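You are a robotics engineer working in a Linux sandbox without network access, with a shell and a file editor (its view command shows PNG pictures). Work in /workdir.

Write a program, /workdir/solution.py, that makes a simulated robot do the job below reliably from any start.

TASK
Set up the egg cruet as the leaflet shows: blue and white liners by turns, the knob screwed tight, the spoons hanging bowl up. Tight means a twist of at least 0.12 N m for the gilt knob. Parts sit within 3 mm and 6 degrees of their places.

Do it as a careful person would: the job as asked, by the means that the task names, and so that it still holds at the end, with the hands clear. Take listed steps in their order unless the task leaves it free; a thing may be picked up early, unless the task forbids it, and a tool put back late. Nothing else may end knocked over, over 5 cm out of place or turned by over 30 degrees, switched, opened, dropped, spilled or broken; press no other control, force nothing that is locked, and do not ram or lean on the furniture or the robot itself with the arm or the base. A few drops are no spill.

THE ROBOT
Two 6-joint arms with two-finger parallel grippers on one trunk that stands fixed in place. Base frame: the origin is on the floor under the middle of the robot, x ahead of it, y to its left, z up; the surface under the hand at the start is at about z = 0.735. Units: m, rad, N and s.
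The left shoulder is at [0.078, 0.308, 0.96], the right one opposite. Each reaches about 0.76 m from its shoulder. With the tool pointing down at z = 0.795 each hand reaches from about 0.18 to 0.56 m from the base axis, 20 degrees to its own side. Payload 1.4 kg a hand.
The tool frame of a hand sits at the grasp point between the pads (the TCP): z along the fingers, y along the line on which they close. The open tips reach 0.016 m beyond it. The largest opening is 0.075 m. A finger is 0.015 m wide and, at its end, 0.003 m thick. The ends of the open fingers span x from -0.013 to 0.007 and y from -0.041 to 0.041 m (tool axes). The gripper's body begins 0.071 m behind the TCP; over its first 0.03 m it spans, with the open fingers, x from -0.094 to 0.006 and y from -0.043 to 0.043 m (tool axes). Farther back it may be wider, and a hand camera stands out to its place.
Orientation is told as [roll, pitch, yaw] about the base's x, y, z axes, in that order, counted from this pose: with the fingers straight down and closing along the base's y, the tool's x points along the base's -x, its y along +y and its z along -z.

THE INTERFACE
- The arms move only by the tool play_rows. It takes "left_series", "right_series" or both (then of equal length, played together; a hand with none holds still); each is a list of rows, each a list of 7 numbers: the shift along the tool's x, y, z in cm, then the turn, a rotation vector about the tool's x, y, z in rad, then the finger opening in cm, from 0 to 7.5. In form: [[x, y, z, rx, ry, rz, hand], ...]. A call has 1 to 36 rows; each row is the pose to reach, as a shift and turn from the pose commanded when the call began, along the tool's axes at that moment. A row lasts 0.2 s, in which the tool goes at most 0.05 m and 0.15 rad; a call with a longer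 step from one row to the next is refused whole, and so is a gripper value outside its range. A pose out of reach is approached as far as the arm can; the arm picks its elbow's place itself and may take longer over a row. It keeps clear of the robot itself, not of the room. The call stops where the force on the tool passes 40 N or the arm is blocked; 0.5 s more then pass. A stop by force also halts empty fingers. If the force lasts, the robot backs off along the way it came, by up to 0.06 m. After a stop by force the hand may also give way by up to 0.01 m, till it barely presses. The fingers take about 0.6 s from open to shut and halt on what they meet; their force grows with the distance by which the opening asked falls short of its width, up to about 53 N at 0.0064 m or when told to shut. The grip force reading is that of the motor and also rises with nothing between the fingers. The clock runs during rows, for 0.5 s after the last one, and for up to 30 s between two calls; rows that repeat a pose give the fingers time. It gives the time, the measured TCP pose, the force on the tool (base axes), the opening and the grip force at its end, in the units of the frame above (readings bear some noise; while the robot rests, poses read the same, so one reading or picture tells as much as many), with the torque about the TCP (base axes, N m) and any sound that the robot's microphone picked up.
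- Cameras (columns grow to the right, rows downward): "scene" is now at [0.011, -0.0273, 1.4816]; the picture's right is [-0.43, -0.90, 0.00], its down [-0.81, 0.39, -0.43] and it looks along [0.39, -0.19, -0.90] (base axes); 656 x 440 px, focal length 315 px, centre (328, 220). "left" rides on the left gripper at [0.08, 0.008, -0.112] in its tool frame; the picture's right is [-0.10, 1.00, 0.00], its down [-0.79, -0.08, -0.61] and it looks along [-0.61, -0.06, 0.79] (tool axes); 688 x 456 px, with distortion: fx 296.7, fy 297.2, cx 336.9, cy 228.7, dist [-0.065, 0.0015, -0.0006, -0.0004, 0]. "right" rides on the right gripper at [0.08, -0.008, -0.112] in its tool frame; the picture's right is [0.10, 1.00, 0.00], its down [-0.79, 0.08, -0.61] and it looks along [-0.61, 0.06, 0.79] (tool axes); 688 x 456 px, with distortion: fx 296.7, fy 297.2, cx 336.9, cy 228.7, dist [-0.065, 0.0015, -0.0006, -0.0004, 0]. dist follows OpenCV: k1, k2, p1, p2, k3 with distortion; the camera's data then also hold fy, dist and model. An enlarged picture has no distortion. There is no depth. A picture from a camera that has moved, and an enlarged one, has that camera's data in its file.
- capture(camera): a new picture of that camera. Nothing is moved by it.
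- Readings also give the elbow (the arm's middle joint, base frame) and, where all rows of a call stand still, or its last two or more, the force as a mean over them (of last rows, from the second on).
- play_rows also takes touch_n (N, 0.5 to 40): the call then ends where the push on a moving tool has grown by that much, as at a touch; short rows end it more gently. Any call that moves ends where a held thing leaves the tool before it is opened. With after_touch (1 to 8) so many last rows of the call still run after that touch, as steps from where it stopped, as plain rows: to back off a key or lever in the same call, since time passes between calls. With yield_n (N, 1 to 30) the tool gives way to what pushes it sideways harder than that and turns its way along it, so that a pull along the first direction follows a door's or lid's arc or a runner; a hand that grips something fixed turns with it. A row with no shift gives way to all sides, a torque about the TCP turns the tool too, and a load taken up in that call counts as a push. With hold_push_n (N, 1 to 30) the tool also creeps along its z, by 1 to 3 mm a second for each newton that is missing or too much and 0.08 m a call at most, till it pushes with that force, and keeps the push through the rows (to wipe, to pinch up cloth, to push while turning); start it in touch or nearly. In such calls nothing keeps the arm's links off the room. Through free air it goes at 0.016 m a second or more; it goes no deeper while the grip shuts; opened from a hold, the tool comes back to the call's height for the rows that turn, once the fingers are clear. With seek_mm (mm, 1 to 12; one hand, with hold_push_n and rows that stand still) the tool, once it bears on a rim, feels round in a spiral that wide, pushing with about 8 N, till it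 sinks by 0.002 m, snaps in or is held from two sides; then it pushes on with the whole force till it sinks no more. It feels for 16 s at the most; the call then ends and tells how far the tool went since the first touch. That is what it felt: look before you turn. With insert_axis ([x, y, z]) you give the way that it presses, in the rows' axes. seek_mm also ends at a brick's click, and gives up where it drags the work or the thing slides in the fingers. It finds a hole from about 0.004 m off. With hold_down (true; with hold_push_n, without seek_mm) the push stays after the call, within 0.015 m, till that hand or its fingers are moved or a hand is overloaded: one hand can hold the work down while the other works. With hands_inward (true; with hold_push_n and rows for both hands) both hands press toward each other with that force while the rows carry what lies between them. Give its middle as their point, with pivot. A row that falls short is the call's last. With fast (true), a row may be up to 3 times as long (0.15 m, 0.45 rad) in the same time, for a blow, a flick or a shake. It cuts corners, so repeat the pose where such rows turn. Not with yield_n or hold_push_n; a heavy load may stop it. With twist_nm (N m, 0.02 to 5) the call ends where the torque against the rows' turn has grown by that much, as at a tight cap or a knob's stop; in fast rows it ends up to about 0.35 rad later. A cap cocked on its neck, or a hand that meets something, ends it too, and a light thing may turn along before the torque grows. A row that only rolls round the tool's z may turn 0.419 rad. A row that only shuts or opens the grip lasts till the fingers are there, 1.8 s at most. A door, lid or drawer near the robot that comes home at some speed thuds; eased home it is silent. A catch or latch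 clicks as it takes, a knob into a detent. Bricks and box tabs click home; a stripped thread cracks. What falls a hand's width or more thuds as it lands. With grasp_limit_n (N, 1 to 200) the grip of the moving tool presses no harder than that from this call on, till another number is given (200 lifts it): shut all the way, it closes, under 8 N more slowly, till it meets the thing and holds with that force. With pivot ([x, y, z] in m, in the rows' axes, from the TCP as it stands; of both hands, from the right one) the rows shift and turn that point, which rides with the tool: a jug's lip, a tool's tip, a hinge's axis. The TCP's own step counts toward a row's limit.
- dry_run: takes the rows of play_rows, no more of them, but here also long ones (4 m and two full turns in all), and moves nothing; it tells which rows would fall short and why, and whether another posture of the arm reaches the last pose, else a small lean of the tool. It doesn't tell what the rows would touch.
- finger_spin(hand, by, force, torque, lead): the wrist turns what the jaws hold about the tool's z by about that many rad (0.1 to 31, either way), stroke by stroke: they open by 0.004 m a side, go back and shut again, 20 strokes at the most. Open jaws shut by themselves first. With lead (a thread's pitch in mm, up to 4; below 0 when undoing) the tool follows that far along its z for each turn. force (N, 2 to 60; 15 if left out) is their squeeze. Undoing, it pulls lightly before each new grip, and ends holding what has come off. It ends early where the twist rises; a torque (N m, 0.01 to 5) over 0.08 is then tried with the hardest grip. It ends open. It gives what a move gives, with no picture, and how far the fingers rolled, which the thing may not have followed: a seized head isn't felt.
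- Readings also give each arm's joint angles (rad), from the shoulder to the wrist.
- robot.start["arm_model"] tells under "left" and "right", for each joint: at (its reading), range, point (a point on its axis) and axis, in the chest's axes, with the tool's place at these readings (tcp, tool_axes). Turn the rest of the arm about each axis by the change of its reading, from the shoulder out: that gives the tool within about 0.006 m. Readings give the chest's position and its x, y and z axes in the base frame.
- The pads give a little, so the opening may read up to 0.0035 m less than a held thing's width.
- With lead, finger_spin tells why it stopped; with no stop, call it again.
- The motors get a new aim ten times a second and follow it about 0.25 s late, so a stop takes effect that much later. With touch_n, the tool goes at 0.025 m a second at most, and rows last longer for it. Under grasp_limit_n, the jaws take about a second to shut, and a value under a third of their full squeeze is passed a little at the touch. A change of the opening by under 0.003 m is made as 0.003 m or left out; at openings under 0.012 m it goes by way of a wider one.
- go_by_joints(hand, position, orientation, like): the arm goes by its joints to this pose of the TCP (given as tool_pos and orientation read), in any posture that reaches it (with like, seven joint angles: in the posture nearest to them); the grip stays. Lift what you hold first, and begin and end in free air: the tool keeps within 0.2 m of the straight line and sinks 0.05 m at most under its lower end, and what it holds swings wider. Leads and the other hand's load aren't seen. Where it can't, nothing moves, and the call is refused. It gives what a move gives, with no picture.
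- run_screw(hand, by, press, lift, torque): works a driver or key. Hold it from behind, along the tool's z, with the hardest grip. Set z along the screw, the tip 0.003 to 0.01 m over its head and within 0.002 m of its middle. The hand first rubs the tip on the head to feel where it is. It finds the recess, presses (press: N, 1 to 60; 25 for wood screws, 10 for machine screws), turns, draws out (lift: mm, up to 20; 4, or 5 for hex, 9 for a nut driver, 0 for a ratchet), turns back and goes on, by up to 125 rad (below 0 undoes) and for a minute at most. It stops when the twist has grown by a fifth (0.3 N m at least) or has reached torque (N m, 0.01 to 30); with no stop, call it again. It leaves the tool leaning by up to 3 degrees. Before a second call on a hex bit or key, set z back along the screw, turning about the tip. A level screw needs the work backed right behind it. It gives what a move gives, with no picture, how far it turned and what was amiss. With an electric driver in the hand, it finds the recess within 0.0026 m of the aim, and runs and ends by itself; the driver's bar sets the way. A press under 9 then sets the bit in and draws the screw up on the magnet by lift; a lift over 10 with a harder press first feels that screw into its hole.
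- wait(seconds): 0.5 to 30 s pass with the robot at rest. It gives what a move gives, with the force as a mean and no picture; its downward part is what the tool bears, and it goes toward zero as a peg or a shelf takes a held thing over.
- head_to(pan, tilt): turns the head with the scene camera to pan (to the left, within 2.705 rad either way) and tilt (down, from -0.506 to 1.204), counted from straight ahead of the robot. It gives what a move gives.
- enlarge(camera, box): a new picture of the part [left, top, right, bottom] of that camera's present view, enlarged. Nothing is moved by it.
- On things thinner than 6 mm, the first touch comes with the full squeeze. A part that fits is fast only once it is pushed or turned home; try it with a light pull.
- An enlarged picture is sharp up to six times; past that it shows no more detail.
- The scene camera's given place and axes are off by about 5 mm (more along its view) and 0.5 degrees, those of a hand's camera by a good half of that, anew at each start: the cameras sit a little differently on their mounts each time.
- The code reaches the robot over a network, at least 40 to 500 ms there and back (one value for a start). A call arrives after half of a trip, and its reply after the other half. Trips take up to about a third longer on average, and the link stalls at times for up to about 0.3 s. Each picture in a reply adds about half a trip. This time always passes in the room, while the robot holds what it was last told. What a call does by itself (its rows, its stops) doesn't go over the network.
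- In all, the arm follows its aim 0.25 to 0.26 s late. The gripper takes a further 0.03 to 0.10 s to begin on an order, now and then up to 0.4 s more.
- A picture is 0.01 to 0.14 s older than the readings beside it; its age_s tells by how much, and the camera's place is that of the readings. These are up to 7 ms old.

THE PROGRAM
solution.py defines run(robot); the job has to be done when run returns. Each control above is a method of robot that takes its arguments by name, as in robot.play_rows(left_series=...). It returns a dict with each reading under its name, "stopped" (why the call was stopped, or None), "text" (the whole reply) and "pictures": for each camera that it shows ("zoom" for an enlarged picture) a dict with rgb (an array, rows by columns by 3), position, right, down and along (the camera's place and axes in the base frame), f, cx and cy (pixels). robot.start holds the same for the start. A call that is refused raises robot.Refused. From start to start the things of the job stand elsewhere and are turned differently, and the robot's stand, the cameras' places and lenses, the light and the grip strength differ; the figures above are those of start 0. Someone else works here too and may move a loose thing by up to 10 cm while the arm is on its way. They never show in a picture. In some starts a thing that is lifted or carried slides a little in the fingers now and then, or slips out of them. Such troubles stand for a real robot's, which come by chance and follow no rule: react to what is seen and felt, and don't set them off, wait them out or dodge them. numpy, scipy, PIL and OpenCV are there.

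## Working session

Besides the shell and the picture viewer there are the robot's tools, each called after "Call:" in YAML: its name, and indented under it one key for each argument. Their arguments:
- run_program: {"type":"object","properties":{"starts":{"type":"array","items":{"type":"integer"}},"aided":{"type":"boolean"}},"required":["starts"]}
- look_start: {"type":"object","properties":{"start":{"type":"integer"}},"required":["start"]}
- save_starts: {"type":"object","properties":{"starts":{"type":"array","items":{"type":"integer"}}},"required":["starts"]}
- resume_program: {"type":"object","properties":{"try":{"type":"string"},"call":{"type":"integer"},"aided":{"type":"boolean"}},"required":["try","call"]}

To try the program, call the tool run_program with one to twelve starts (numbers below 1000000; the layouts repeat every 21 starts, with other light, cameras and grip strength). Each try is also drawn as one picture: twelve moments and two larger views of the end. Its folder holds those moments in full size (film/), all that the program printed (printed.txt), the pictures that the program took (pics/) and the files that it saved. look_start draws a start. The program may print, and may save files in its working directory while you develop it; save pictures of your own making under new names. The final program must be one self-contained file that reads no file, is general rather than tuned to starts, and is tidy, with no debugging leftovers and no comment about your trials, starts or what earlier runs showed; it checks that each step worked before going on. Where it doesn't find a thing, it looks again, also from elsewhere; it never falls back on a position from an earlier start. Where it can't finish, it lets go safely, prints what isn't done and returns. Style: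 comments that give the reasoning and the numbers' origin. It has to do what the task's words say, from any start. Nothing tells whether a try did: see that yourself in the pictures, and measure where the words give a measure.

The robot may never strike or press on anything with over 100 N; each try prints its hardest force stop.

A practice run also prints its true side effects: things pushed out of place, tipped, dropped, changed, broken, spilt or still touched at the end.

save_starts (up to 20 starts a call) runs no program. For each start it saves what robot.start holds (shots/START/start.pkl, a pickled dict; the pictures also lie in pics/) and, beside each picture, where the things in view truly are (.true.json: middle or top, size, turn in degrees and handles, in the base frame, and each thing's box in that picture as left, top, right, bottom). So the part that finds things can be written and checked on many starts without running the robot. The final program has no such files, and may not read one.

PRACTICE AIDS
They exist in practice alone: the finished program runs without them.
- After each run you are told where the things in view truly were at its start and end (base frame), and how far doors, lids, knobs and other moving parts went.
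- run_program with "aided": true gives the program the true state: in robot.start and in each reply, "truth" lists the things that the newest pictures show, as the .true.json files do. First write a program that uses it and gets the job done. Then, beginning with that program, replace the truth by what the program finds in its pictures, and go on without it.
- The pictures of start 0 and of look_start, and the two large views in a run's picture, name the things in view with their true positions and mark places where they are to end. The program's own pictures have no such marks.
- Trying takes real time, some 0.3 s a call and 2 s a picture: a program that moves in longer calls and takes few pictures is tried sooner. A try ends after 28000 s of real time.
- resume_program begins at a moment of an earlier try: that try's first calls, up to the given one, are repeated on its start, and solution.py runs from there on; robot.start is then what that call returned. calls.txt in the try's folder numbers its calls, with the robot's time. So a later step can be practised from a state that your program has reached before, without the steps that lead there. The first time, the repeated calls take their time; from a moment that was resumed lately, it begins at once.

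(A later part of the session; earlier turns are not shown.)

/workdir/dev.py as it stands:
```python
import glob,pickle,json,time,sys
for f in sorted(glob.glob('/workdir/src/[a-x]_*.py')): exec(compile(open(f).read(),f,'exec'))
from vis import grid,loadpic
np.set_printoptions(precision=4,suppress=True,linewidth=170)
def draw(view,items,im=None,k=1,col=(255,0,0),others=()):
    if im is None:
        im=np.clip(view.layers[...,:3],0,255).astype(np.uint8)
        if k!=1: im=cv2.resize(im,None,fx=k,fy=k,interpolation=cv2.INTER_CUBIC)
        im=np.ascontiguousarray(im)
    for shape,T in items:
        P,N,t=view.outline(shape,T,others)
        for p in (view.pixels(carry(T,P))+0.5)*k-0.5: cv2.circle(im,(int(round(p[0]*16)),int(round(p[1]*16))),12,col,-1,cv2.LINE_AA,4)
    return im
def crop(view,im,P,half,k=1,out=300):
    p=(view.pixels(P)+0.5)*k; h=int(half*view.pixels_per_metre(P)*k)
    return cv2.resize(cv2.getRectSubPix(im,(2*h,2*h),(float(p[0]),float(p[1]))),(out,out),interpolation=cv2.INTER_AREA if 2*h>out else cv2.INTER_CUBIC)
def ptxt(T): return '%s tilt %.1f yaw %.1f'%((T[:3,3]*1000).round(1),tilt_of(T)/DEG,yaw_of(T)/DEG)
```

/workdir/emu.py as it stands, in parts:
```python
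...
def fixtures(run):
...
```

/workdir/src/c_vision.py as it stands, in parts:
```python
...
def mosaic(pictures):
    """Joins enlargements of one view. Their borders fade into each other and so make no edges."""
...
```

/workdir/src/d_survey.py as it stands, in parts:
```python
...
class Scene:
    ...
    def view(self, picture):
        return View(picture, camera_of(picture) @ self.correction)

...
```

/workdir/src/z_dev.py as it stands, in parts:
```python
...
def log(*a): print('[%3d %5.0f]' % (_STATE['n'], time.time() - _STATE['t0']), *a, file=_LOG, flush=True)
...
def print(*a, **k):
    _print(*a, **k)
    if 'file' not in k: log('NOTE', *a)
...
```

Call:
run_program:
  starts: [10,11,15,18,3]

```text
start 10: the program ran to its end; ended at 1073 s after 735 calls; force stops 0; side effects: none; picture: runs/030_start10/film.png
truly, at the start (base frame, m): silver egg cup middle [0.323, 0.094, 0.764], turned -70.0 degrees; blue china liner middle [0.425, 0.117, 0.76], turned -90.0 degrees; silver egg cup middle [0.59, -0.068, 0.764], turned -171.0 degrees; white china liner middle [0.482, 0.225, 0.76], turned 94.0 degrees; silver egg cup middle [0.353, 0.169, 0.764], turned 127.0 degrees; blue china liner middle [0.397, 0.262, 0.76], turned -104.0 degrees; silver egg cup middle [0.335, -0.305, 0.764], turned -90.0 degrees; white china liner middle [0.496, -0.245, 0.76], turned 86.0 degrees; silver egg cup middle [0.353, 0.33, 0.764], turned 162.0 degrees; blue china liner middle [0.41, -0.344, 0.76], turned -83.0 degrees; silver egg cup middle [0.352, -0.2, 0.764], turned -15.0 degrees; white china liner middle [0.475, -0.388, 0.76], turned -55.0 degrees; spoon ring middle [0.606, -0.192, 0.752], turned -112.0 degrees; egg spoon middle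 [0.549, 0.057, 0.798], turned -90.0 degrees; egg spoon middle [0.549, 0.107, 0.798], turned -90.0 degrees; egg spoon middle [0.549, 0.157, 0.798], turned -90.0 degrees
truly, at the end (base frame, m): silver egg cup middle [0.488, -0.014, 0.78], turned -128.0 degrees; blue china liner middle [0.489, -0.014, 0.8], turned -31.0 degrees; silver egg cup middle [0.352, -0.091, 0.78], turned 173.0 degrees; white china liner middle [0.42, 0.026, 0.8], turned 17.0 degrees; silver egg cup middle [0.353, -0.013, 0.78], turned 81.0 degrees; blue china liner middle [0.354, -0.013, 0.8], turned -134.0 degrees; silver egg cup middle [0.488, -0.093, 0.78], turned -90.0 degrees; white china liner middle [0.488, -0.094, 0.8], turned 26.0 degrees; silver egg cup middle [0.42, 0.025, 0.78], turned 137.0 degrees; blue china liner middle [0.42, -0.13, 0.8], turned 37.0 degrees; silver egg cup middle [0.42, -0.13, 0.78], turned 53.0 degrees; white china liner middle [0.352, -0.092, 0.8], turned -25.0 degrees; spoon ring middle [0.606, -0.192, 0.752], turned -112.0 degrees; egg spoon middle [0.549, 0.057, 0.798], turned -90.0 degrees; egg spoon middle [0.549, 0.107, 0.798], turned -90.0 degrees; egg spoon middle [0.549, 0.157, 0.798], turned -90.0 degrees
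Trying again: dropped.
Trying again: the cup does not sit as it should.
Trying again: dropped.
Trying again: dropped.
Trying again: dropped.
Trying again: dropped.
experiment done

start 11: the program ran to its end; ended at 1024 s after 629 calls; force stops 0; side effects: none; picture: runs/030_start11/film.png
truly, at the start (base frame, m): silver egg cup middle [0.335, 0.067, 0.764], turned -90.0 degrees; blue china liner middle [0.409, 0.048, 0.76], turned 11.0 degrees; silver egg cup middle [0.579, -0.206, 0.764], turned 35.0 degrees; white china liner middle [0.47, 0.159, 0.76], turned 157.0 degrees; silver egg cup middle [0.386, 0.156, 0.764], turned 175.0 degrees; blue china liner middle [0.386, 0.257, 0.76], turned 51.0 degrees; silver egg cup middle [0.291, -0.334, 0.764], turned -142.0 degrees; white china liner middle [0.37, -0.283, 0.76], turned -33.0 degrees; silver egg cup middle [0.297, 0.249, 0.764], turned 7.0 degrees; blue china liner middle [0.425, -0.355, 0.76], turned -90.0 degrees; silver egg cup middle [0.321, -0.433, 0.764], turned 153.0 degrees; white china liner middle [0.425, -0.437, 0.76], turned -90.0 degrees; spoon ring middle [0.613, -0.349, 0.752], turned -42.0 degrees; egg spoon middle [0.549, 0.007, 0.798], turned -90.0 degrees; egg spoon middle [0.549, 0.057, 0.798], turned -90.0 degrees; egg spoon middle [0.549, 0.107, 0.798], turned -90.0 degrees
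truly, at the end (base frame, m): silver egg cup middle [0.42, -0.025, 0.78], turned 0.0 degrees; blue china liner middle [0.409, 0.048, 0.76], turned 11.0 degrees; silver egg cup middle [0.488, -0.064, 0.78], turned 35.0 degrees; white china liner middle [0.421, -0.025, 0.8], turned -23.0 degrees; silver egg cup middle [0.351, -0.133, 0.781], turned 14.0 degrees; blue china liner middle [0.394, 0.253, 0.766], turned 61.0 degrees; silver egg cup middle [0.42, -0.181, 0.78], turned 174.0 degrees; white china liner middle [0.363, -0.178, 0.776], turned -25.0 degrees; silver egg cup middle [0.353, -0.064, 0.78], turned -128.0 degrees; blue china liner middle [0.421, -0.18, 0.8], turned -44.0 degrees; silver egg cup middle [0.488, -0.142, 0.78], turned -105.0 degrees; white china liner middle [0.488, -0.143, 0.8], turned -45.0 degrees; spoon ring middle [0.613, -0.349, 0.752], turned -42.0 degrees; egg spoon middle [0.549, 0.007, 0.798], turned -90.0 degrees; egg spoon middle [0.549, 0.057, 0.798], turned -90.0 degrees; egg spoon middle [0.549, 0.107, 0.798], turned -90.0 degrees
Trying again: dropped.
Trying again: dropped.
Trying again: dropped.
Trying again: dropped.
Trying again: dropped.
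Trying again: the right hand can't make out the stand.
Trying again: no hand can bring the white liner to its place.
Trying again: no hand can bring the white liner to its place.
Trying again: no hand can bring the white liner to its place.
Trying again: no hand can bring the white liner to its place.
Trying again: no hand can bring the white liner to its place.
Trying again: no hand can bring the white liner to its place.
Trying again: no hand can bring the white liner to its place.
Not finished: no hand can bring the white liner to its place.
Not in place: 2 x blue liner, 1 x white liner, 1 x ring, 1 x knob, 6 x spoon
The knob is not screwed tight.

start 15: the program ran to its end; ended at 2147 s after 1415 calls; force stops 0; side effects: none; picture: runs/030_start15/film.png
truly, at the start (base frame, m): silver egg cup middle [0.635, 0.216, 0.756], turned 73.0 degrees; blue china liner middle [0.372, 0.094, 0.76], turned -59.0 degrees; silver egg cup middle [0.272, -0.113, 0.756], turned 15.0 degrees; white china liner middle [0.468, 0.185, 0.76], turned -162.0 degrees; silver egg cup middle [0.396, 0.188, 0.764], turned 127.0 degrees; blue china liner middle [0.482, 0.26, 0.76], turned -15.0 degrees; silver egg cup middle [0.334, -0.284, 0.764], turned -74.0 degrees; white china liner middle [0.425, -0.223, 0.76], turned -90.0 degrees; silver egg cup middle [0.382, 0.286, 0.764], turned 111.0 degrees; blue china liner middle [0.487, -0.248, 0.76], turned -41.0 degrees; silver egg cup middle [0.339, -0.201, 0.764], turned -149.0 degrees; white china liner middle [0.425, -0.387, 0.76], turned -90.0 degrees; spoon ring middle [0.6, -0.257, 0.752], turned 166.0 degrees; egg spoon middle [0.549, 0.057, 0.798], turned -90.0 degrees; egg spoon middle [0.549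, 0.107, 0.798], turned -90.0 degrees; egg spoon middle [0.549, 0.157, 0.798], turned -90.0 degrees
truly, at the end (base frame, m): silver egg cup middle [0.487, -0.013, 0.78], turned 13.0 degrees; blue china liner middle [0.351, -0.014, 0.8], turned -29.0 degrees; silver egg cup middle [0.42, -0.13, 0.78], turned -45.0 degrees; white china liner middle [0.4, 0.004, 0.778], turned -45.0 degrees; silver egg cup middle [0.352, -0.014, 0.78], turned -177.0 degrees; blue china liner middle [0.482, 0.26, 0.76], turned -15.0 degrees; silver egg cup middle [0.467, 0.058, 0.77], turned -56.0 degrees; white china liner middle [0.487, -0.092, 0.8], turned -45.0 degrees; silver egg cup middle [0.363, 0.113, 0.763], turned -91.0 degrees; blue china liner middle [0.42, -0.13, 0.8], turned -41.0 degrees; silver egg cup middle [0.488, -0.092, 0.78], turned -165.0 degrees; white china liner middle [0.435, -0.189, 0.76], turned -17.0 degrees; spoon ring middle [0.6, -0.257, 0.752], turned 166.0 degrees; egg spoon middle [0.549, 0.057, 0.798], turned -90.0 degrees; egg spoon middle [0.549, 0.107, 0.798], turned -90.0 degrees; egg spoon middle [0.549, 0.157, 0.798], turned -90.0 degrees
Trying again: dropped.
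Trying again: the cup has turned in the fingers.
Trying again: dropped.
Trying again: dropped.
Trying again: dropped.
Trying again: dropped.
Trying again: the white liner has slipped out of the fingers.
Trying again: the white liner is not between the fingers.
Trying again: the white liner has turned in the fingers.
Trying again: the white liner does not sit as it should.
Trying again: the white liner is not where it was.
Trying again: the white liner is not between the fingers.
Trying again: the white liner has turned in the fingers.
Trying again: the white liner has turned in the fingers.
Trying again: the white liner does not sit as it should.
Trying again: the white liner has turned in the fingers.
Trying again: the white liner is not where it seemed to be.
Trying again: the white liner is not where it seemed to be.
Trying again: the white liner is not where it seemed to be.
Trying again: the white liner is not where it seemed to be.
Not finished: it does not get any further.
Not in place: 1 x blue liner, 2 x white liner, 1 x ring, 1 x knob, 6 x spoon
The knob is not screwed tight.

start 18: the program ran to its end; ended at 6592 s after 4896 calls; force stops 0; side effects: none; picture: runs/030_start18/film.png
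truly, at the start (base frame, m): silver egg cup middle [0.262, 0.16, 0.764], turned 75.0 degrees; blue china liner middle [0.417, 0.164, 0.76], turned 110.0 degrees; silver egg cup middle [0.524, -0.067, 0.764], turned 162.0 degrees; white china liner middle [0.358, 0.266, 0.76], turned -129.0 degrees; silver egg cup middle [0.273, 0.24, 0.764], turned -21.0 degrees; blue china liner middle [0.407, 0.377, 0.76], turned 9.0 degrees; silver egg cup middle [0.307, -0.265, 0.764], turned 36.0 degrees; white china liner middle [0.391, -0.159, 0.76], turned -2.0 degrees; silver egg cup middle [0.326, 0.362, 0.764], turned 83.0 degrees; blue china liner middle [0.375, -0.255, 0.76], turned -90.0 degrees; silver egg cup middle [0.452, -0.165, 0.764], turned 174.0 degrees; white china liner middle [0.375, -0.318, 0.76], turned -170.0 degrees; spoon ring middle [0.558, -0.237, 0.752], turned 95.0 degrees; egg spoon middle [0.499, 0.107, 0.798], turned -90.0 degrees; egg spoon middle [0.499, 0.157, 0.798], turned -90.0 degrees; egg spoon middle [0.499, 0.207, 0.798], turned -90.0 degrees
truly, at the end (base frame, m): silver egg cup middle [0.302, -0.042, 0.78], turned -46.0 degrees; blue china liner middle [0.417, 0.164, 0.76], turned 110.0 degrees; silver egg cup middle [0.438, 0.036, 0.78], turned -154.0 degrees; white china liner middle [0.358, 0.266, 0.76], turned -129.0 degrees; silver egg cup middle [0.303, 0.036, 0.78], turned 143.0 degrees; blue china liner middle [0.407, 0.377, 0.76], turned 9.0 degrees; silver egg cup middle [0.37, -0.08, 0.78], turned -9.0 degrees; white china liner middle [0.391, -0.159, 0.76], turned -2.0 degrees; silver egg cup middle [0.366, 0.262, 0.799], turned 95.0 degrees; blue china liner middle [0.375, -0.255, 0.76], turned -90.0 degrees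; silver egg cup middle [0.438, -0.041, 0.78], turned 143.0 degrees; white china liner middle [0.375, -0.318, 0.76], turned -170.0 degrees; spoon ring middle [0.558, -0.237, 0.752], turned 95.0 degrees; egg spoon middle [0.499, 0.107, 0.798], turned -90.0 degrees; egg spoon middle [0.499, 0.157, 0.798], turned -90.0 degrees; egg spoon middle [0.499, 0.207, 0.798], turned -90.0 degrees
Trying again: dropped.
Trying again: dropped.
Trying again: no cup is to be seen.
Trying again: the cup is not where it seemed to be.
Trying again: the cup is not where it seemed to be.
Trying again: the cup is not where it seemed to be.
Trying again: the cup is not where it seemed to be.
Trying again: the cup is not where it seemed to be.
Trying again: no cup is to be seen.
Trying again: the cup is not where it seemed to be.
Trying again: the cup is not where it seemed to be.
Trying again: the cup is not where it seemed to be.
Trying again: the cup is not where it seemed to be.
Trying again: no cup is to be seen.
Trying again: the cup is not where it seemed to be.
Not finished: it does not get any further.
Not in place: 1 x cup, 3 x blue liner, 3 x white liner, 1 x ring, 1 x knob, 6 x spoon
The knob is not screwed tight.

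start 3: the program ran to its end; ended at 2106 s after 1707 calls; force stops 0; side effects: none; picture: runs/030_start3/film.png
truly, at the start (base frame, m): silver egg cup middle [0.444, 0.102, 0.764], turned 15.0 degrees; blue china liner middle [0.324, 0.109, 0.76], turned 127.0 degrees; silver egg cup middle [0.548, -0.102, 0.764], turned 166.0 degrees; white china liner middle [0.284, 0.229, 0.76], turned 112.0 degrees; silver egg cup middle [0.577, 0.302, 0.76], turned -148.0 degrees; blue china liner middle [0.426, 0.264, 0.76], turned -15.0 degrees; silver egg cup middle [0.262, -0.201, 0.764], turned -27.0 degrees; white china liner middle [0.369, -0.242, 0.76], turned 139.0 degrees; silver egg cup middle [0.35, 0.337, 0.764], turned 80.0 degrees; blue china liner middle [0.375, -0.305, 0.76], turned -90.0 degrees; silver egg cup middle [0.285, -0.311, 0.764], turned 125.0 degrees; white china liner middle [0.375, -0.387, 0.76], turned -90.0 degrees; spoon ring middle [0.545, -0.219, 0.752], turned -5.0 degrees; egg spoon middle [0.499, 0.057, 0.798], turned -90.0 degrees; egg spoon middle [0.499, 0.107, 0.798], turned -90.0 degrees; egg spoon middle [0.499, 0.157, 0.798], turned -90.0 degrees
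truly, at the end (base frame, m): silver egg cup middle [0.37, 0.024, 0.78], turned -44.0 degrees; blue china liner middle [0.329, 0.108, 0.766], turned 136.0 degrees; silver egg cup middle [0.263, 0.182, 0.764], turned -31.0 degrees; white china liner middle [0.37, 0.024, 0.8], turned -159.0 degrees; silver egg cup middle [0.302, -0.014, 0.78], turned -170.0 degrees; blue china liner middle [0.437, -0.014, 0.8], turned -14.0 degrees; silver egg cup middle [0.303, -0.092, 0.78], turned 93.0 degrees; white china liner middle [0.303, -0.092, 0.8], turned 138.0 degrees; silver egg cup middle [0.438, -0.015, 0.78], turned 94.0 degrees; blue china liner middle [0.37, -0.132, 0.8], turned 75.0 degrees; silver egg cup middle [0.369, -0.131, 0.78], turned 96.0 degrees; white china liner middle [0.401, -0.065, 0.777], turned -176.0 degrees; spoon ring middle [0.545, -0.219, 0.752], turned -6.0 degrees; egg spoon middle [0.499, 0.057, 0.798], turned -90.0 degrees; egg spoon middle [0.499, 0.107, 0.798], turned -90.0 degrees; egg spoon middle [0.499, 0.157, 0.798], turned -90.0 degrees
Trying again: dropped.
Trying again: dropped.
Trying again: no cup is to be seen.
Trying again: the cup is not where it seemed to be.
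Trying again: dropped.
Trying again: dropped.
Trying again: dropped.
Trying again: the white liner is not between the fingers.
Trying again: the white liner has turned in the fingers.
Trying again: the white liner does not sit as it should.
Trying again: the white liner does not sit as it should.
Trying again: the white liner is not between the fingers.
Trying again: the white liner does not sit as it should.
Trying again: the white liner has turned in the fingers.
Trying again: the white liner is held so that it can't be brought to its place.
Trying again: no hand can bring the white liner to its place.
Trying again: no hand can bring the white liner to its place.
Trying again: no hand can bring the white liner to its place.
Trying again: no hand can bring the white liner to its place.
Trying again: no hand can bring the white liner to its place.
Trying again: no hand can bring the white liner to its place.
Trying again: no hand can bring the white liner to its place.
Not finished: no hand can bring the white liner to its place.
Not in place: 1 x blue liner, 1 x white liner, 1 x ring, 1 x knob, 6 x spoon
The knob is not screwed tight.
```

```bash
cd /workdir; for s in 10 11 15 18 3; do echo == $s; grep -E "NOTE|TAKE|SURVEY.*(\{'|new .)|ENTER.*OFF" runs/030_start$s/log.txt | sed -E 's/ +/ /g; s/NOTE //; s/Trying again: /!/; s/TAKE (inspect|look).*/\1/; s/ stand \[.*//; s/\.[0-9]+//g; s/^\[ ?([0-9]+) [0-9]+\]/\1/' | awk '/DROP/{p=1} p' | grep -vE "TAKE.* t[0-3] y-?0 turn.*seat$|dropped|^[0-9]+ inspect$" | cut -c1-150 | head -42; done
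```

```text
== 10
116 DROP cup tilt [ 372 -172 795] t49 y-12
154 SURVEY missing {'cup': 1} new 
154 look
319 looked round, missing {} loose cup[ 370. -189 757] t81 y-113
324 SURVEY missing {} new cup[ 370. -189 757] t81 y-113
330 inspected cup [ 371 -189 759] t80 y-119
335 TAKE cup right cost 0 [ 371 -189 759] t80 y-119 turn 180 pitch 35 -> [ 419 -124 756] t0 y-0 seat
351 ENTER cup OFF [-0 6 1. ] [ 5 -11 119] firm 0 play 0
351 !the cup does not sit as it should.
358 SURVEY missing {} new cup[ 419 -118 757] t10 y121
358 TAKE cup right cost 0 [ 419 -118 757] t10 y121 turn -30 pitch 5 -> [ 419 -124 756] t0 y-0 seat
418 DROP cup way [416 211 822] t0 y-22
428 SURVEY missing {} new cup[420 211 743] t0 y-0
480 DROP cup way [416 196. 813] t0 y-3
491 SURVEY missing {} new cup[421 194 742. ] t0 y-0
547 DROP liner tilt [ 520 -240. 795] t48 y1
572 SURVEY missing {} new white liner[ 508 -240 737] t17 y-180
578 inspected white liner [ 518 -240 751] t50 y-178
632 DROP liner way [419 31 870. ] t0 y-75
678 SURVEY missing {} new white liner[ 502 -240 740] t16 y-180
684 inspected white liner [ 519 -240. 750] t49 y-175
689 TAKE white liner right cost 0 [ 519 -240. 750] t49 y-175 turn 180 pitch 10 -> [487 -85 780] t0 y-0 seat
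709 experiment done
== 11
124 DROP cup tilt [411 158 797] t49 y8
153 SURVEY missing {} new cup[408 177 759] t82 y157
159 inspected cup [405 177 763] t77 y171
212 DROP cup way [ 484 -184 812. ] t0 y0
247 SURVEY missing {} new cup[ 493 -195. 763] t83 y-45
253 inspected cup [ 496. -197 760] t79 y-27
278 TAKE cup left cost 1 [405 177 763] t77 y171 turn 165 pitch 30 -> [ 352 -134 759] t0 y0 seat
300 TAKE cup right cost 3 [ 496. -197 760] t79 y-27 turn 0 pitch 80 -> [ 319 -351 766] t90 y-90 RELAY
306 put down
340 SURVEY missing {} new cup[ 321 -348 761] t84 y-90
346 inspected cup [ 321 -348 757] t82 y-110
351 TAKE cup right cost 0 [ 321 -348 757] t82 y-110 turn 0 pitch 45 -> [ 487 -133 759] t0 y0 seat
358 DROP cup way [ 485 -133 875] t0 y60
401 DROP liner tilt [405 258 797] t49 y8
413 SURVEY missing {'blue liner': 1} new 
413 look
419 looked round, missing {} loose blue liner[377 271 778] t175 y180
424 SURVEY missing {} new blue liner[377 271 778] t175 y180
430 inspected blue liner [403 257 756] t52 y159
485 DROP liner way [ 362 -174. 845] t0 y11
494 ENTER white liner OFF [ 0 -2 -6] [-5 -7 -0] firm 0 play 0
494 SURVEY missing {} new white liner[ 353. -137 777] t9 y1
494 TAKE white liner right cost 0 [ 353. -137 777] t9 y1 turn 105 pitch 15 -> [ 352 -134 783] t0 y0 seat
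521 !the right hand can't make out the stand.
563 SURVEY missing {} new white liner[ 363 -171. 758] t0 y-0
569 inspected white liner [ 362 -171 759] t0 y-0
574 !no hand can bring the white liner to its place.
578 !no hand can bring the white liner to its place.
582 !no hand can bring the white liner to its place.
586 !no hand can bring the white liner to its place.
590 !no hand can bring the white liner to its place.
594 !no hand can bring the white liner to its place.
598 !no hand can bring the white liner to its place.
602 Not finished: no hand can bring the white liner to its place.
602 Not in place: 2 x blue liner, 1 x white liner, 1 x ring, 1 x knob, 6 x spoon
602 The knob is not screwed tight.
== 15
110 DROP cup tilt [423 185 793] t48 y-0
141 SURVEY missing {} new cup[373. 146 742] t13 y90
147 inspected cup [416 172 756] t83 y-161
152 TAKE cup right cost 1 [416 172 756] t83 y-161 turn -165 pitch 40 -> [350 -16 756] t0 y-0 seat
173 !the cup has turned in the fingers.
238 DROP cup way [482 -95 809] t0 y-15
276 DROP cup way [634 215 851] t0 y0
287 SURVEY missing {} new cup[629 214 734] t0 y-0
342 DROP liner tilt [ 442 -397 794] t49 y9
372 SURVEY missing {} new white liner[ 430 -394 741] t18 y-180
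378 inspected white liner [ 440 -397 751] t52 y159
427 TAKE white liner right cost 0 [ 440 -397 751] t52 y159 turn 180 pitch 10 -> [350 -94 780] t0 y-0 seat
434 DROP liner way [ 426 -191 837] t20 y-120
443 ENTER white liner OFF [-7 0 -1] [-4 -8 0. ] firm 0 play 0
443 SURVEY missing {} new white liner[343 -93 778] t9 y0
443 TAKE white liner left cost 0 [343 -93 778] t9 y0 turn -60 pitch 5 -> [418 22 780] t0 y-0 seat
452 !the white liner has slipped out of the fingers.
459 ENTER white liner OFF [ 4 -1 -12] [-6 -8 -0] firm 0 play 0
459 SURVEY missing {} new white liner[423 20 768. ] t11 y0
459 TAKE white liner right cost 0 [423 20 768. ] t11 y0 turn 60 pitch 15 -> [418 22 780] t0 y-0 seat
464 !the white liner is not between the fingers.
471 ENTER white liner OFF [ 4 -1 -12] [-6 -8 -0] firm 0 play 0
471 SURVEY missing {} new white liner[423 20 767] t10 y0
471 TAKE white liner left cost 0 [423 20 767] t10 y0 turn -15 pitch 5 -> [418 22 780] t0 y-0 seat
479 !the white liner has turned in the fingers.
485 put down
499 SURVEY missing {} new white liner[ 433 -192 738] t0 y-0
514 ENTER white liner OFF [ 3 7 -2] [ 15 -6 133] firm 0 play 0
514 !the white liner does not sit as it should.
521 SURVEY missing {} new white liner[422 29 778. ] t12 y134
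521 TAKE white liner left cost 0 [422 29 778. ] t12 y134 turn 165 pitch 30 -> [418 22 780] t0 y-0 seat
523 !the white liner is not where it was.
556 SURVEY missing {} new white liner[326 124 776] t177 y180
562 inspected white liner [318 133 760] t0 y-179
567 TAKE white liner left cost 0 [318 133 760] t0 y-179 turn 150 pitch 0 -> [418 22 780] t0 y-0 seat
572 !the white liner is not between the fingers.
605 SURVEY missing {} new white liner[339 129 737] t16 y180
611 inspected white liner [318 123 754] t1 y-179
616 TAKE white liner left cost 0 [318 123 754] t1 y-179 turn 150 pitch 0 -> [418 22 780] t0 y-0 seat
628 missed
639 missed
643 !the white liner has turned in the fingers.
== 18
110 DROP cup tilt [ 302 -270 783] t0 y-0
122 SURVEY missing {} new cup[ 303 -271 743] t0 y0
172 DROP cup way [365 255 818] t0 y11
212 SURVEY missing {'cup': 1} new 
212 look
668 looked round, missing {'cup': 1} loose 
706 SURVEY missing {'cup': 1} new 
762 SURVEY missing {'cup': 1} new 
826 SURVEY missing {'cup': 1} new 
826 !no cup is to be seen.
826 look
1152 looked round, missing {} loose cup[516 55. 762] t87 y-156
1159 SURVEY missing {} new cup[516 55. 762] t87 y-156
1165 !the cup is not where it seemed to be.
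1210 SURVEY missing {'cup': 1} new 
1210 look
1492 looked round, missing {} loose cup[455 -88 764] t14 y90
1497 SURVEY missing {} new cup[455 -88 764] t14 y90
1503 !the cup is not where it seemed to be.
1549 SURVEY missing {'cup': 1} new 
1549 look
1792 looked round, missing {} loose cup[412 -84 803] t177 y180
1797 SURVEY missing {} new cup[412 -84 803] t177 y180
1803 !the cup is not where it seemed to be.
1848 SURVEY missing {'cup': 1} new 
1848 look
1903 looked round, missing {} loose cup[350. 243 762] t81 y-90
1908 SURVEY missing {} new cup[350. 243 762] t81 y-90
1914 !the cup is not where it seemed to be.
1963 SURVEY missing {'cup': 1} new 
1963 look
2084 looked round, missing {} loose cup[516 -53 760] t84 y180
2089 SURVEY missing {} new cup[516 -53 760] t84 y180
2095 !the cup is not where it seemed to be.
2136 SURVEY missing {'cup': 1} new 
2136 look
2540 looked round, missing {'cup': 1} loose 
2588 SURVEY missing {'cup': 1} new 
2588 !no cup is to be seen.
2588 look
2924 looked round, missing {} loose cup[517 -51 761] t83 y180
2931 SURVEY missing {} new cup[517 -51 761] t83 y180
== 3
110 DROP cup tilt [ 262 -204 783] t0 y-0
120 SURVEY missing {} new cup[ 265 -204 745] t0 y-0
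162 TAKE cup left cost 0 [572 299 742] t16 y-0 turn 0 pitch 40 -> [373. 22. 760] t0 y0 seat
169 DROP cup way [566. 303 857] t16 y-0
215 SURVEY missing {'cup': 1} new 
215 look
664 looked round, missing {'cup': 1} loose 
703 SURVEY missing {'cup': 1} new 
755 SURVEY missing {'cup': 1} new 
810 SURVEY missing {'cup': 1} new 
810 !no cup is to be seen.
810 look
867 looked round, missing {} loose cup[311. 30 765] t15 y-90
874 SURVEY missing {} new cup[311. 30 765] t15 y-90
880 !the cup is not where it seemed to be.
921 SURVEY missing {'cup': 1} new 
921 look
961 looked round, missing {} loose cup[524 334 789] t176 y180
966 SURVEY missing {} new cup[524 334 789] t176 y180
972 inspected cup [541 312 760] t84 y157
977 TAKE cup left cost 4 [541 312 760] t84 y157 turn -105 pitch 90 -> [353 240. 767] t90 y90 RELAY
983 put down
1014 SURVEY missing {} new cup[364 237 758] t81 y90
1020 inspected cup [357 238 758] t80 y90
1025 TAKE cup left cost 0 [357 238 758] t80 y90 turn 0 pitch 45 -> [305 -17 760] t0 y0 seat
1032 DROP cup way [325 69 836] t26 y-32
1065 SURVEY missing {} new blue liner[329 115 742] t0 y0; cup[295 95 762] t85 y-112
1071 inspected cup [294 91 763] t83 y-122
1076 TAKE cup left cost 3 [294 91 763] t83 y-122 turn 0 pitch 85 -> [353 240. 767] t90 y90 RELAY
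1082 put down
1115 SURVEY missing {} new cup[358 233 759] t81 y90
1121 inspected cup [351 234 759] t80 y92
1126 TAKE cup left cost 0 [351 234 759] t80 y92 turn 0 pitch 45 -> [305 -17 760] t0 y0 seat
1178 DROP liner tilt [334 94. 799. ] t49 y9
1189 SURVEY missing {} new blue liner[332. 113 777] t175 y-180
1195 inspected blue liner [334 92 754] t47 y117
1249 DROP liner way [ 438 -285 795] t0 y6
1258 ENTER white liner OFF [-8 -1 7] [-4 -8 0. ] firm 0 play 0
1258 SURVEY missing {} new white liner[432 -96 791] t9 y1
1258 TAKE white liner right cost 0 [432 -96 791] t9 y1 turn 0 pitch 0 -> [440 -94 784] t0 y0 seat
1263 !the white liner is not between the fingers.
1270 ENTER white liner OFF [ 3 -2 -9] [ -3 -10 0] firm 0 play 0
```

```bash
cd /workdir && export OMP_NUM_THREADS=1 OPENBLAS_NUM_THREADS=1 && cat > sv.py <<'E'
"""The surveys of a run: lists of (table view, cruet view), keyed by picture number."""
from emu import *
def heads(run):
    out=[]
    for f in sorted(glob.glob('/workdir/runs/%s/pics/*_zoom.json'%run),key=lambda f:int(f.split('/')[-1].split('_')[0])):
        d=json.load(open(f))
        if d['position'][2]>1.3: d['n']=int(f.split('/')[-1].split('_')[0]); d['file']=f[:-4]+'png'; out.append(d)
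    return out
def load(d): return dict(d,rgb=cv2.imread(d['file'])[...,::-1].copy())
def surveys(run):
    H=heads(run); return [H[i:i+4] for i in range(len(H)-3) if all(H[i+k]['f']<900 for k in range(3)) and H[i+3]['f']>1200][1:]
def views(sc,S): return sc.view(mosaic([load(d) for d in S[:3]])),sc.view(load(S[3]))
def fix(run):
    import os
    open('/workdir/runs/%s/last'%run,'w').write(str(surveys(run)[0][0]['n']-1)); return fixtures(run)
def rgb(v): return np.ascontiguousarray(np.uint8(np.clip(v.layers[...,:3],0,255)))
def dif(A,B): return np.dstack([np.uint8(np.clip(1200*np.abs(A.layers[...,:3]-B.layers[...,:3]).max(2)/(A.layers[...,:3].mean(2)+B.layers[...,:3].mean(2)+40),0,255))]*3)
E
python - <<'E'
from sv import *
ims=[]
for run,k,P in (('030_start10',2,[.37,-.189,.757]),('030_start3',4,[.541,.312,.76]),('030_start18',4,[.365,.262,.78]),('030_start11',10,[.4,.257,.756]),('030_start15',2,[.416,.172,.756])):
    sc=fix(run); S=surveys(run); print(run,[s[0]['n'] for s in S][:24])
    row=[]
    A,B=views(sc,S[k])[0],views(sc,S[k-1])[0]
    ims.append(np.vstack([crop(B,rgb(B),np.array(P),0.09,out=250),crop(A,rgb(A),np.array(P),0.09,out=250),crop(A,dif(A,B),np.array(P),0.09,out=250)]))
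cv2.imwrite('pics/r.png',np.hstack(ims)[...,::-1])
E
```

```text
030_start10 [24, 55, 77, 81, 102, 106, 132, 153, 368, 384, 408, 447, 469, 486, 510, 534, 551, 576, 580, 603, 621, 652, 673, 696]
030_start3 [23, 48, 70, 74, 95, 99, 125, 144, 170, 193, 211, 730, 788, 841, 943, 960, 1042, 1057, 1073, 1109, 1126, 1164, 1182, 1219]
030_start18 [25, 52, 75, 79, 101, 105, 132, 151, 178, 203, 221, 743, 798, 858, 1249, 1266, 1603, 1620, 1917, 1933, 2034, 2050, 2224, 2240]
030_start11 [24, 63, 85, 89, 111, 115, 143, 163, 201, 224, 246, 263, 307, 328, 352, 369, 410, 427, 431, 454, 472, 487, 502, 524]
030_start15 [24, 52, 73, 77, 99, 103, 128, 148, 190, 226, 258, 280, 297, 319, 338, 364, 368, 389, 407, 444, 467, 490, 506, 523]
```

View /workdir/pics/r.png

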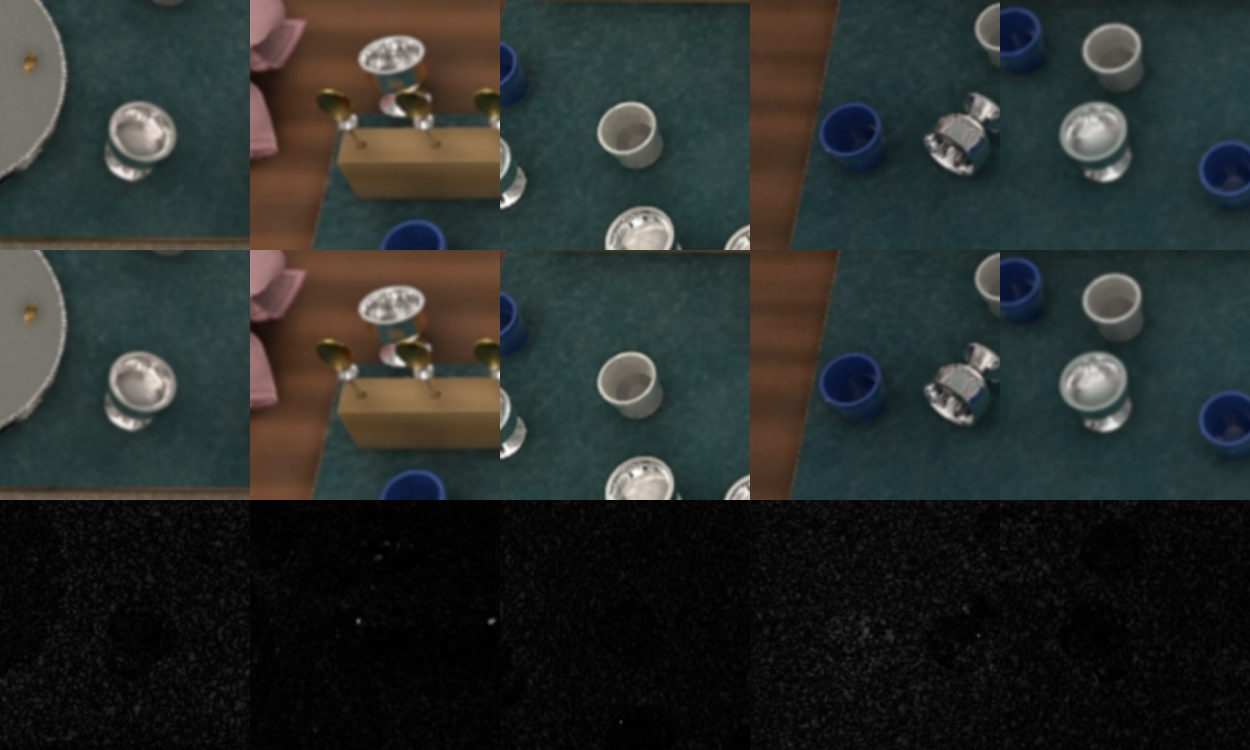

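```bash
cd /workdir && export OMP_NUM_THREADS=1 OPENBLAS_NUM_THREADS=1 && python - <<'E'
from sv import *
ims=[]
for run,k,P in (('030_start10',6,[.37,-.189,.757]),('030_start3',9,[.541,.312,.76]),('030_start18',9,[.365,.262,.78]),('030_start11',19,[.4,.257,.756]),('030_start15',6,[.416,.172,.756])):
    sc=fix(run); S=surveys(run)
    A,B=views(sc,S[k])[0],views(sc,S[k-1])[0]
    ims.append(np.vstack([crop(A,rgb(A),np.array(P),0.09,out=250),crop(A,dif(A,B),np.array(P),0.09,out=250)]))
cv2.imwrite('pics/r.png',np.hstack(ims)[...,::-1])
E
```

```text
(no output)
```

View /workdir/pics/r.png

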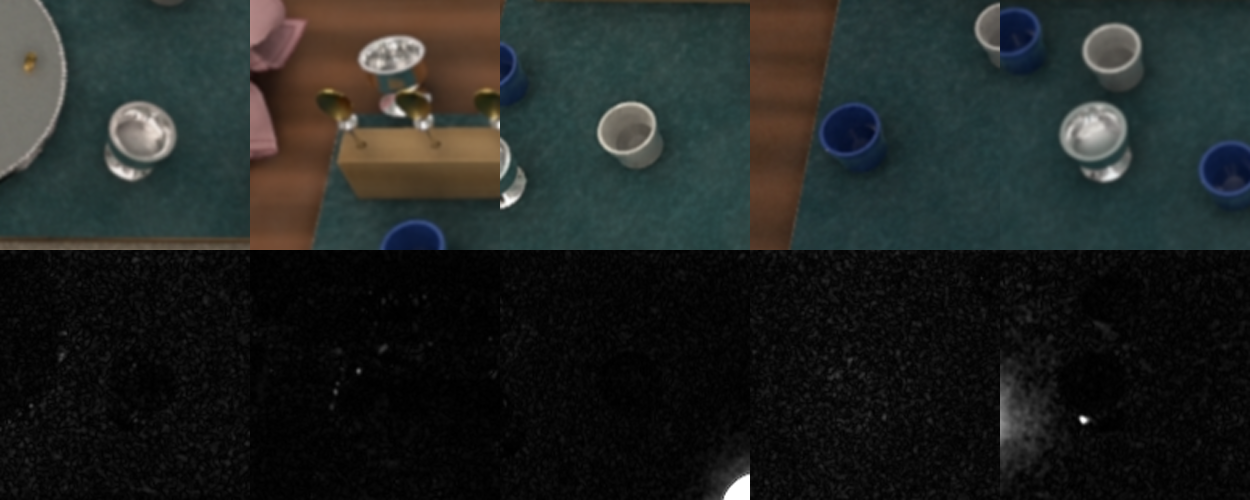

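```bash
cd /workdir && export OMP_NUM_THREADS=1 OPENBLAS_NUM_THREADS=1 && cat >> sv.py <<'E'
def index(run,n): return [int(l[1:].split()[0]) for l in open('/workdir/runs/%s/log.txt'%run) if 'SURVEY' in l].index(n)
E
python - <<'E'
from sv import *
ims=[]
for run,n,P in (('030_start10',154,[.37,-.189,.757]),('030_start3',215,[.541,.312,.76]),('030_start18',212,[.365,.262,.78]),('030_start11',413,[.4,.257,.756]),('030_start15',141,[.416,.172,.756])):
    sc=fix(run); S=surveys(run); k=index(run,n)
    A,B=views(sc,S[k])[0],views(sc,S[k-1])[0]
    ims.append(np.vstack([crop(A,rgb(A),np.array(P),0.09,out=250),crop(A,dif(A,B),np.array(P),0.09,out=250)]))
cv2.imwrite('pics/r.png',np.hstack(ims)[...,::-1])
E
```

```text
(no output)
```

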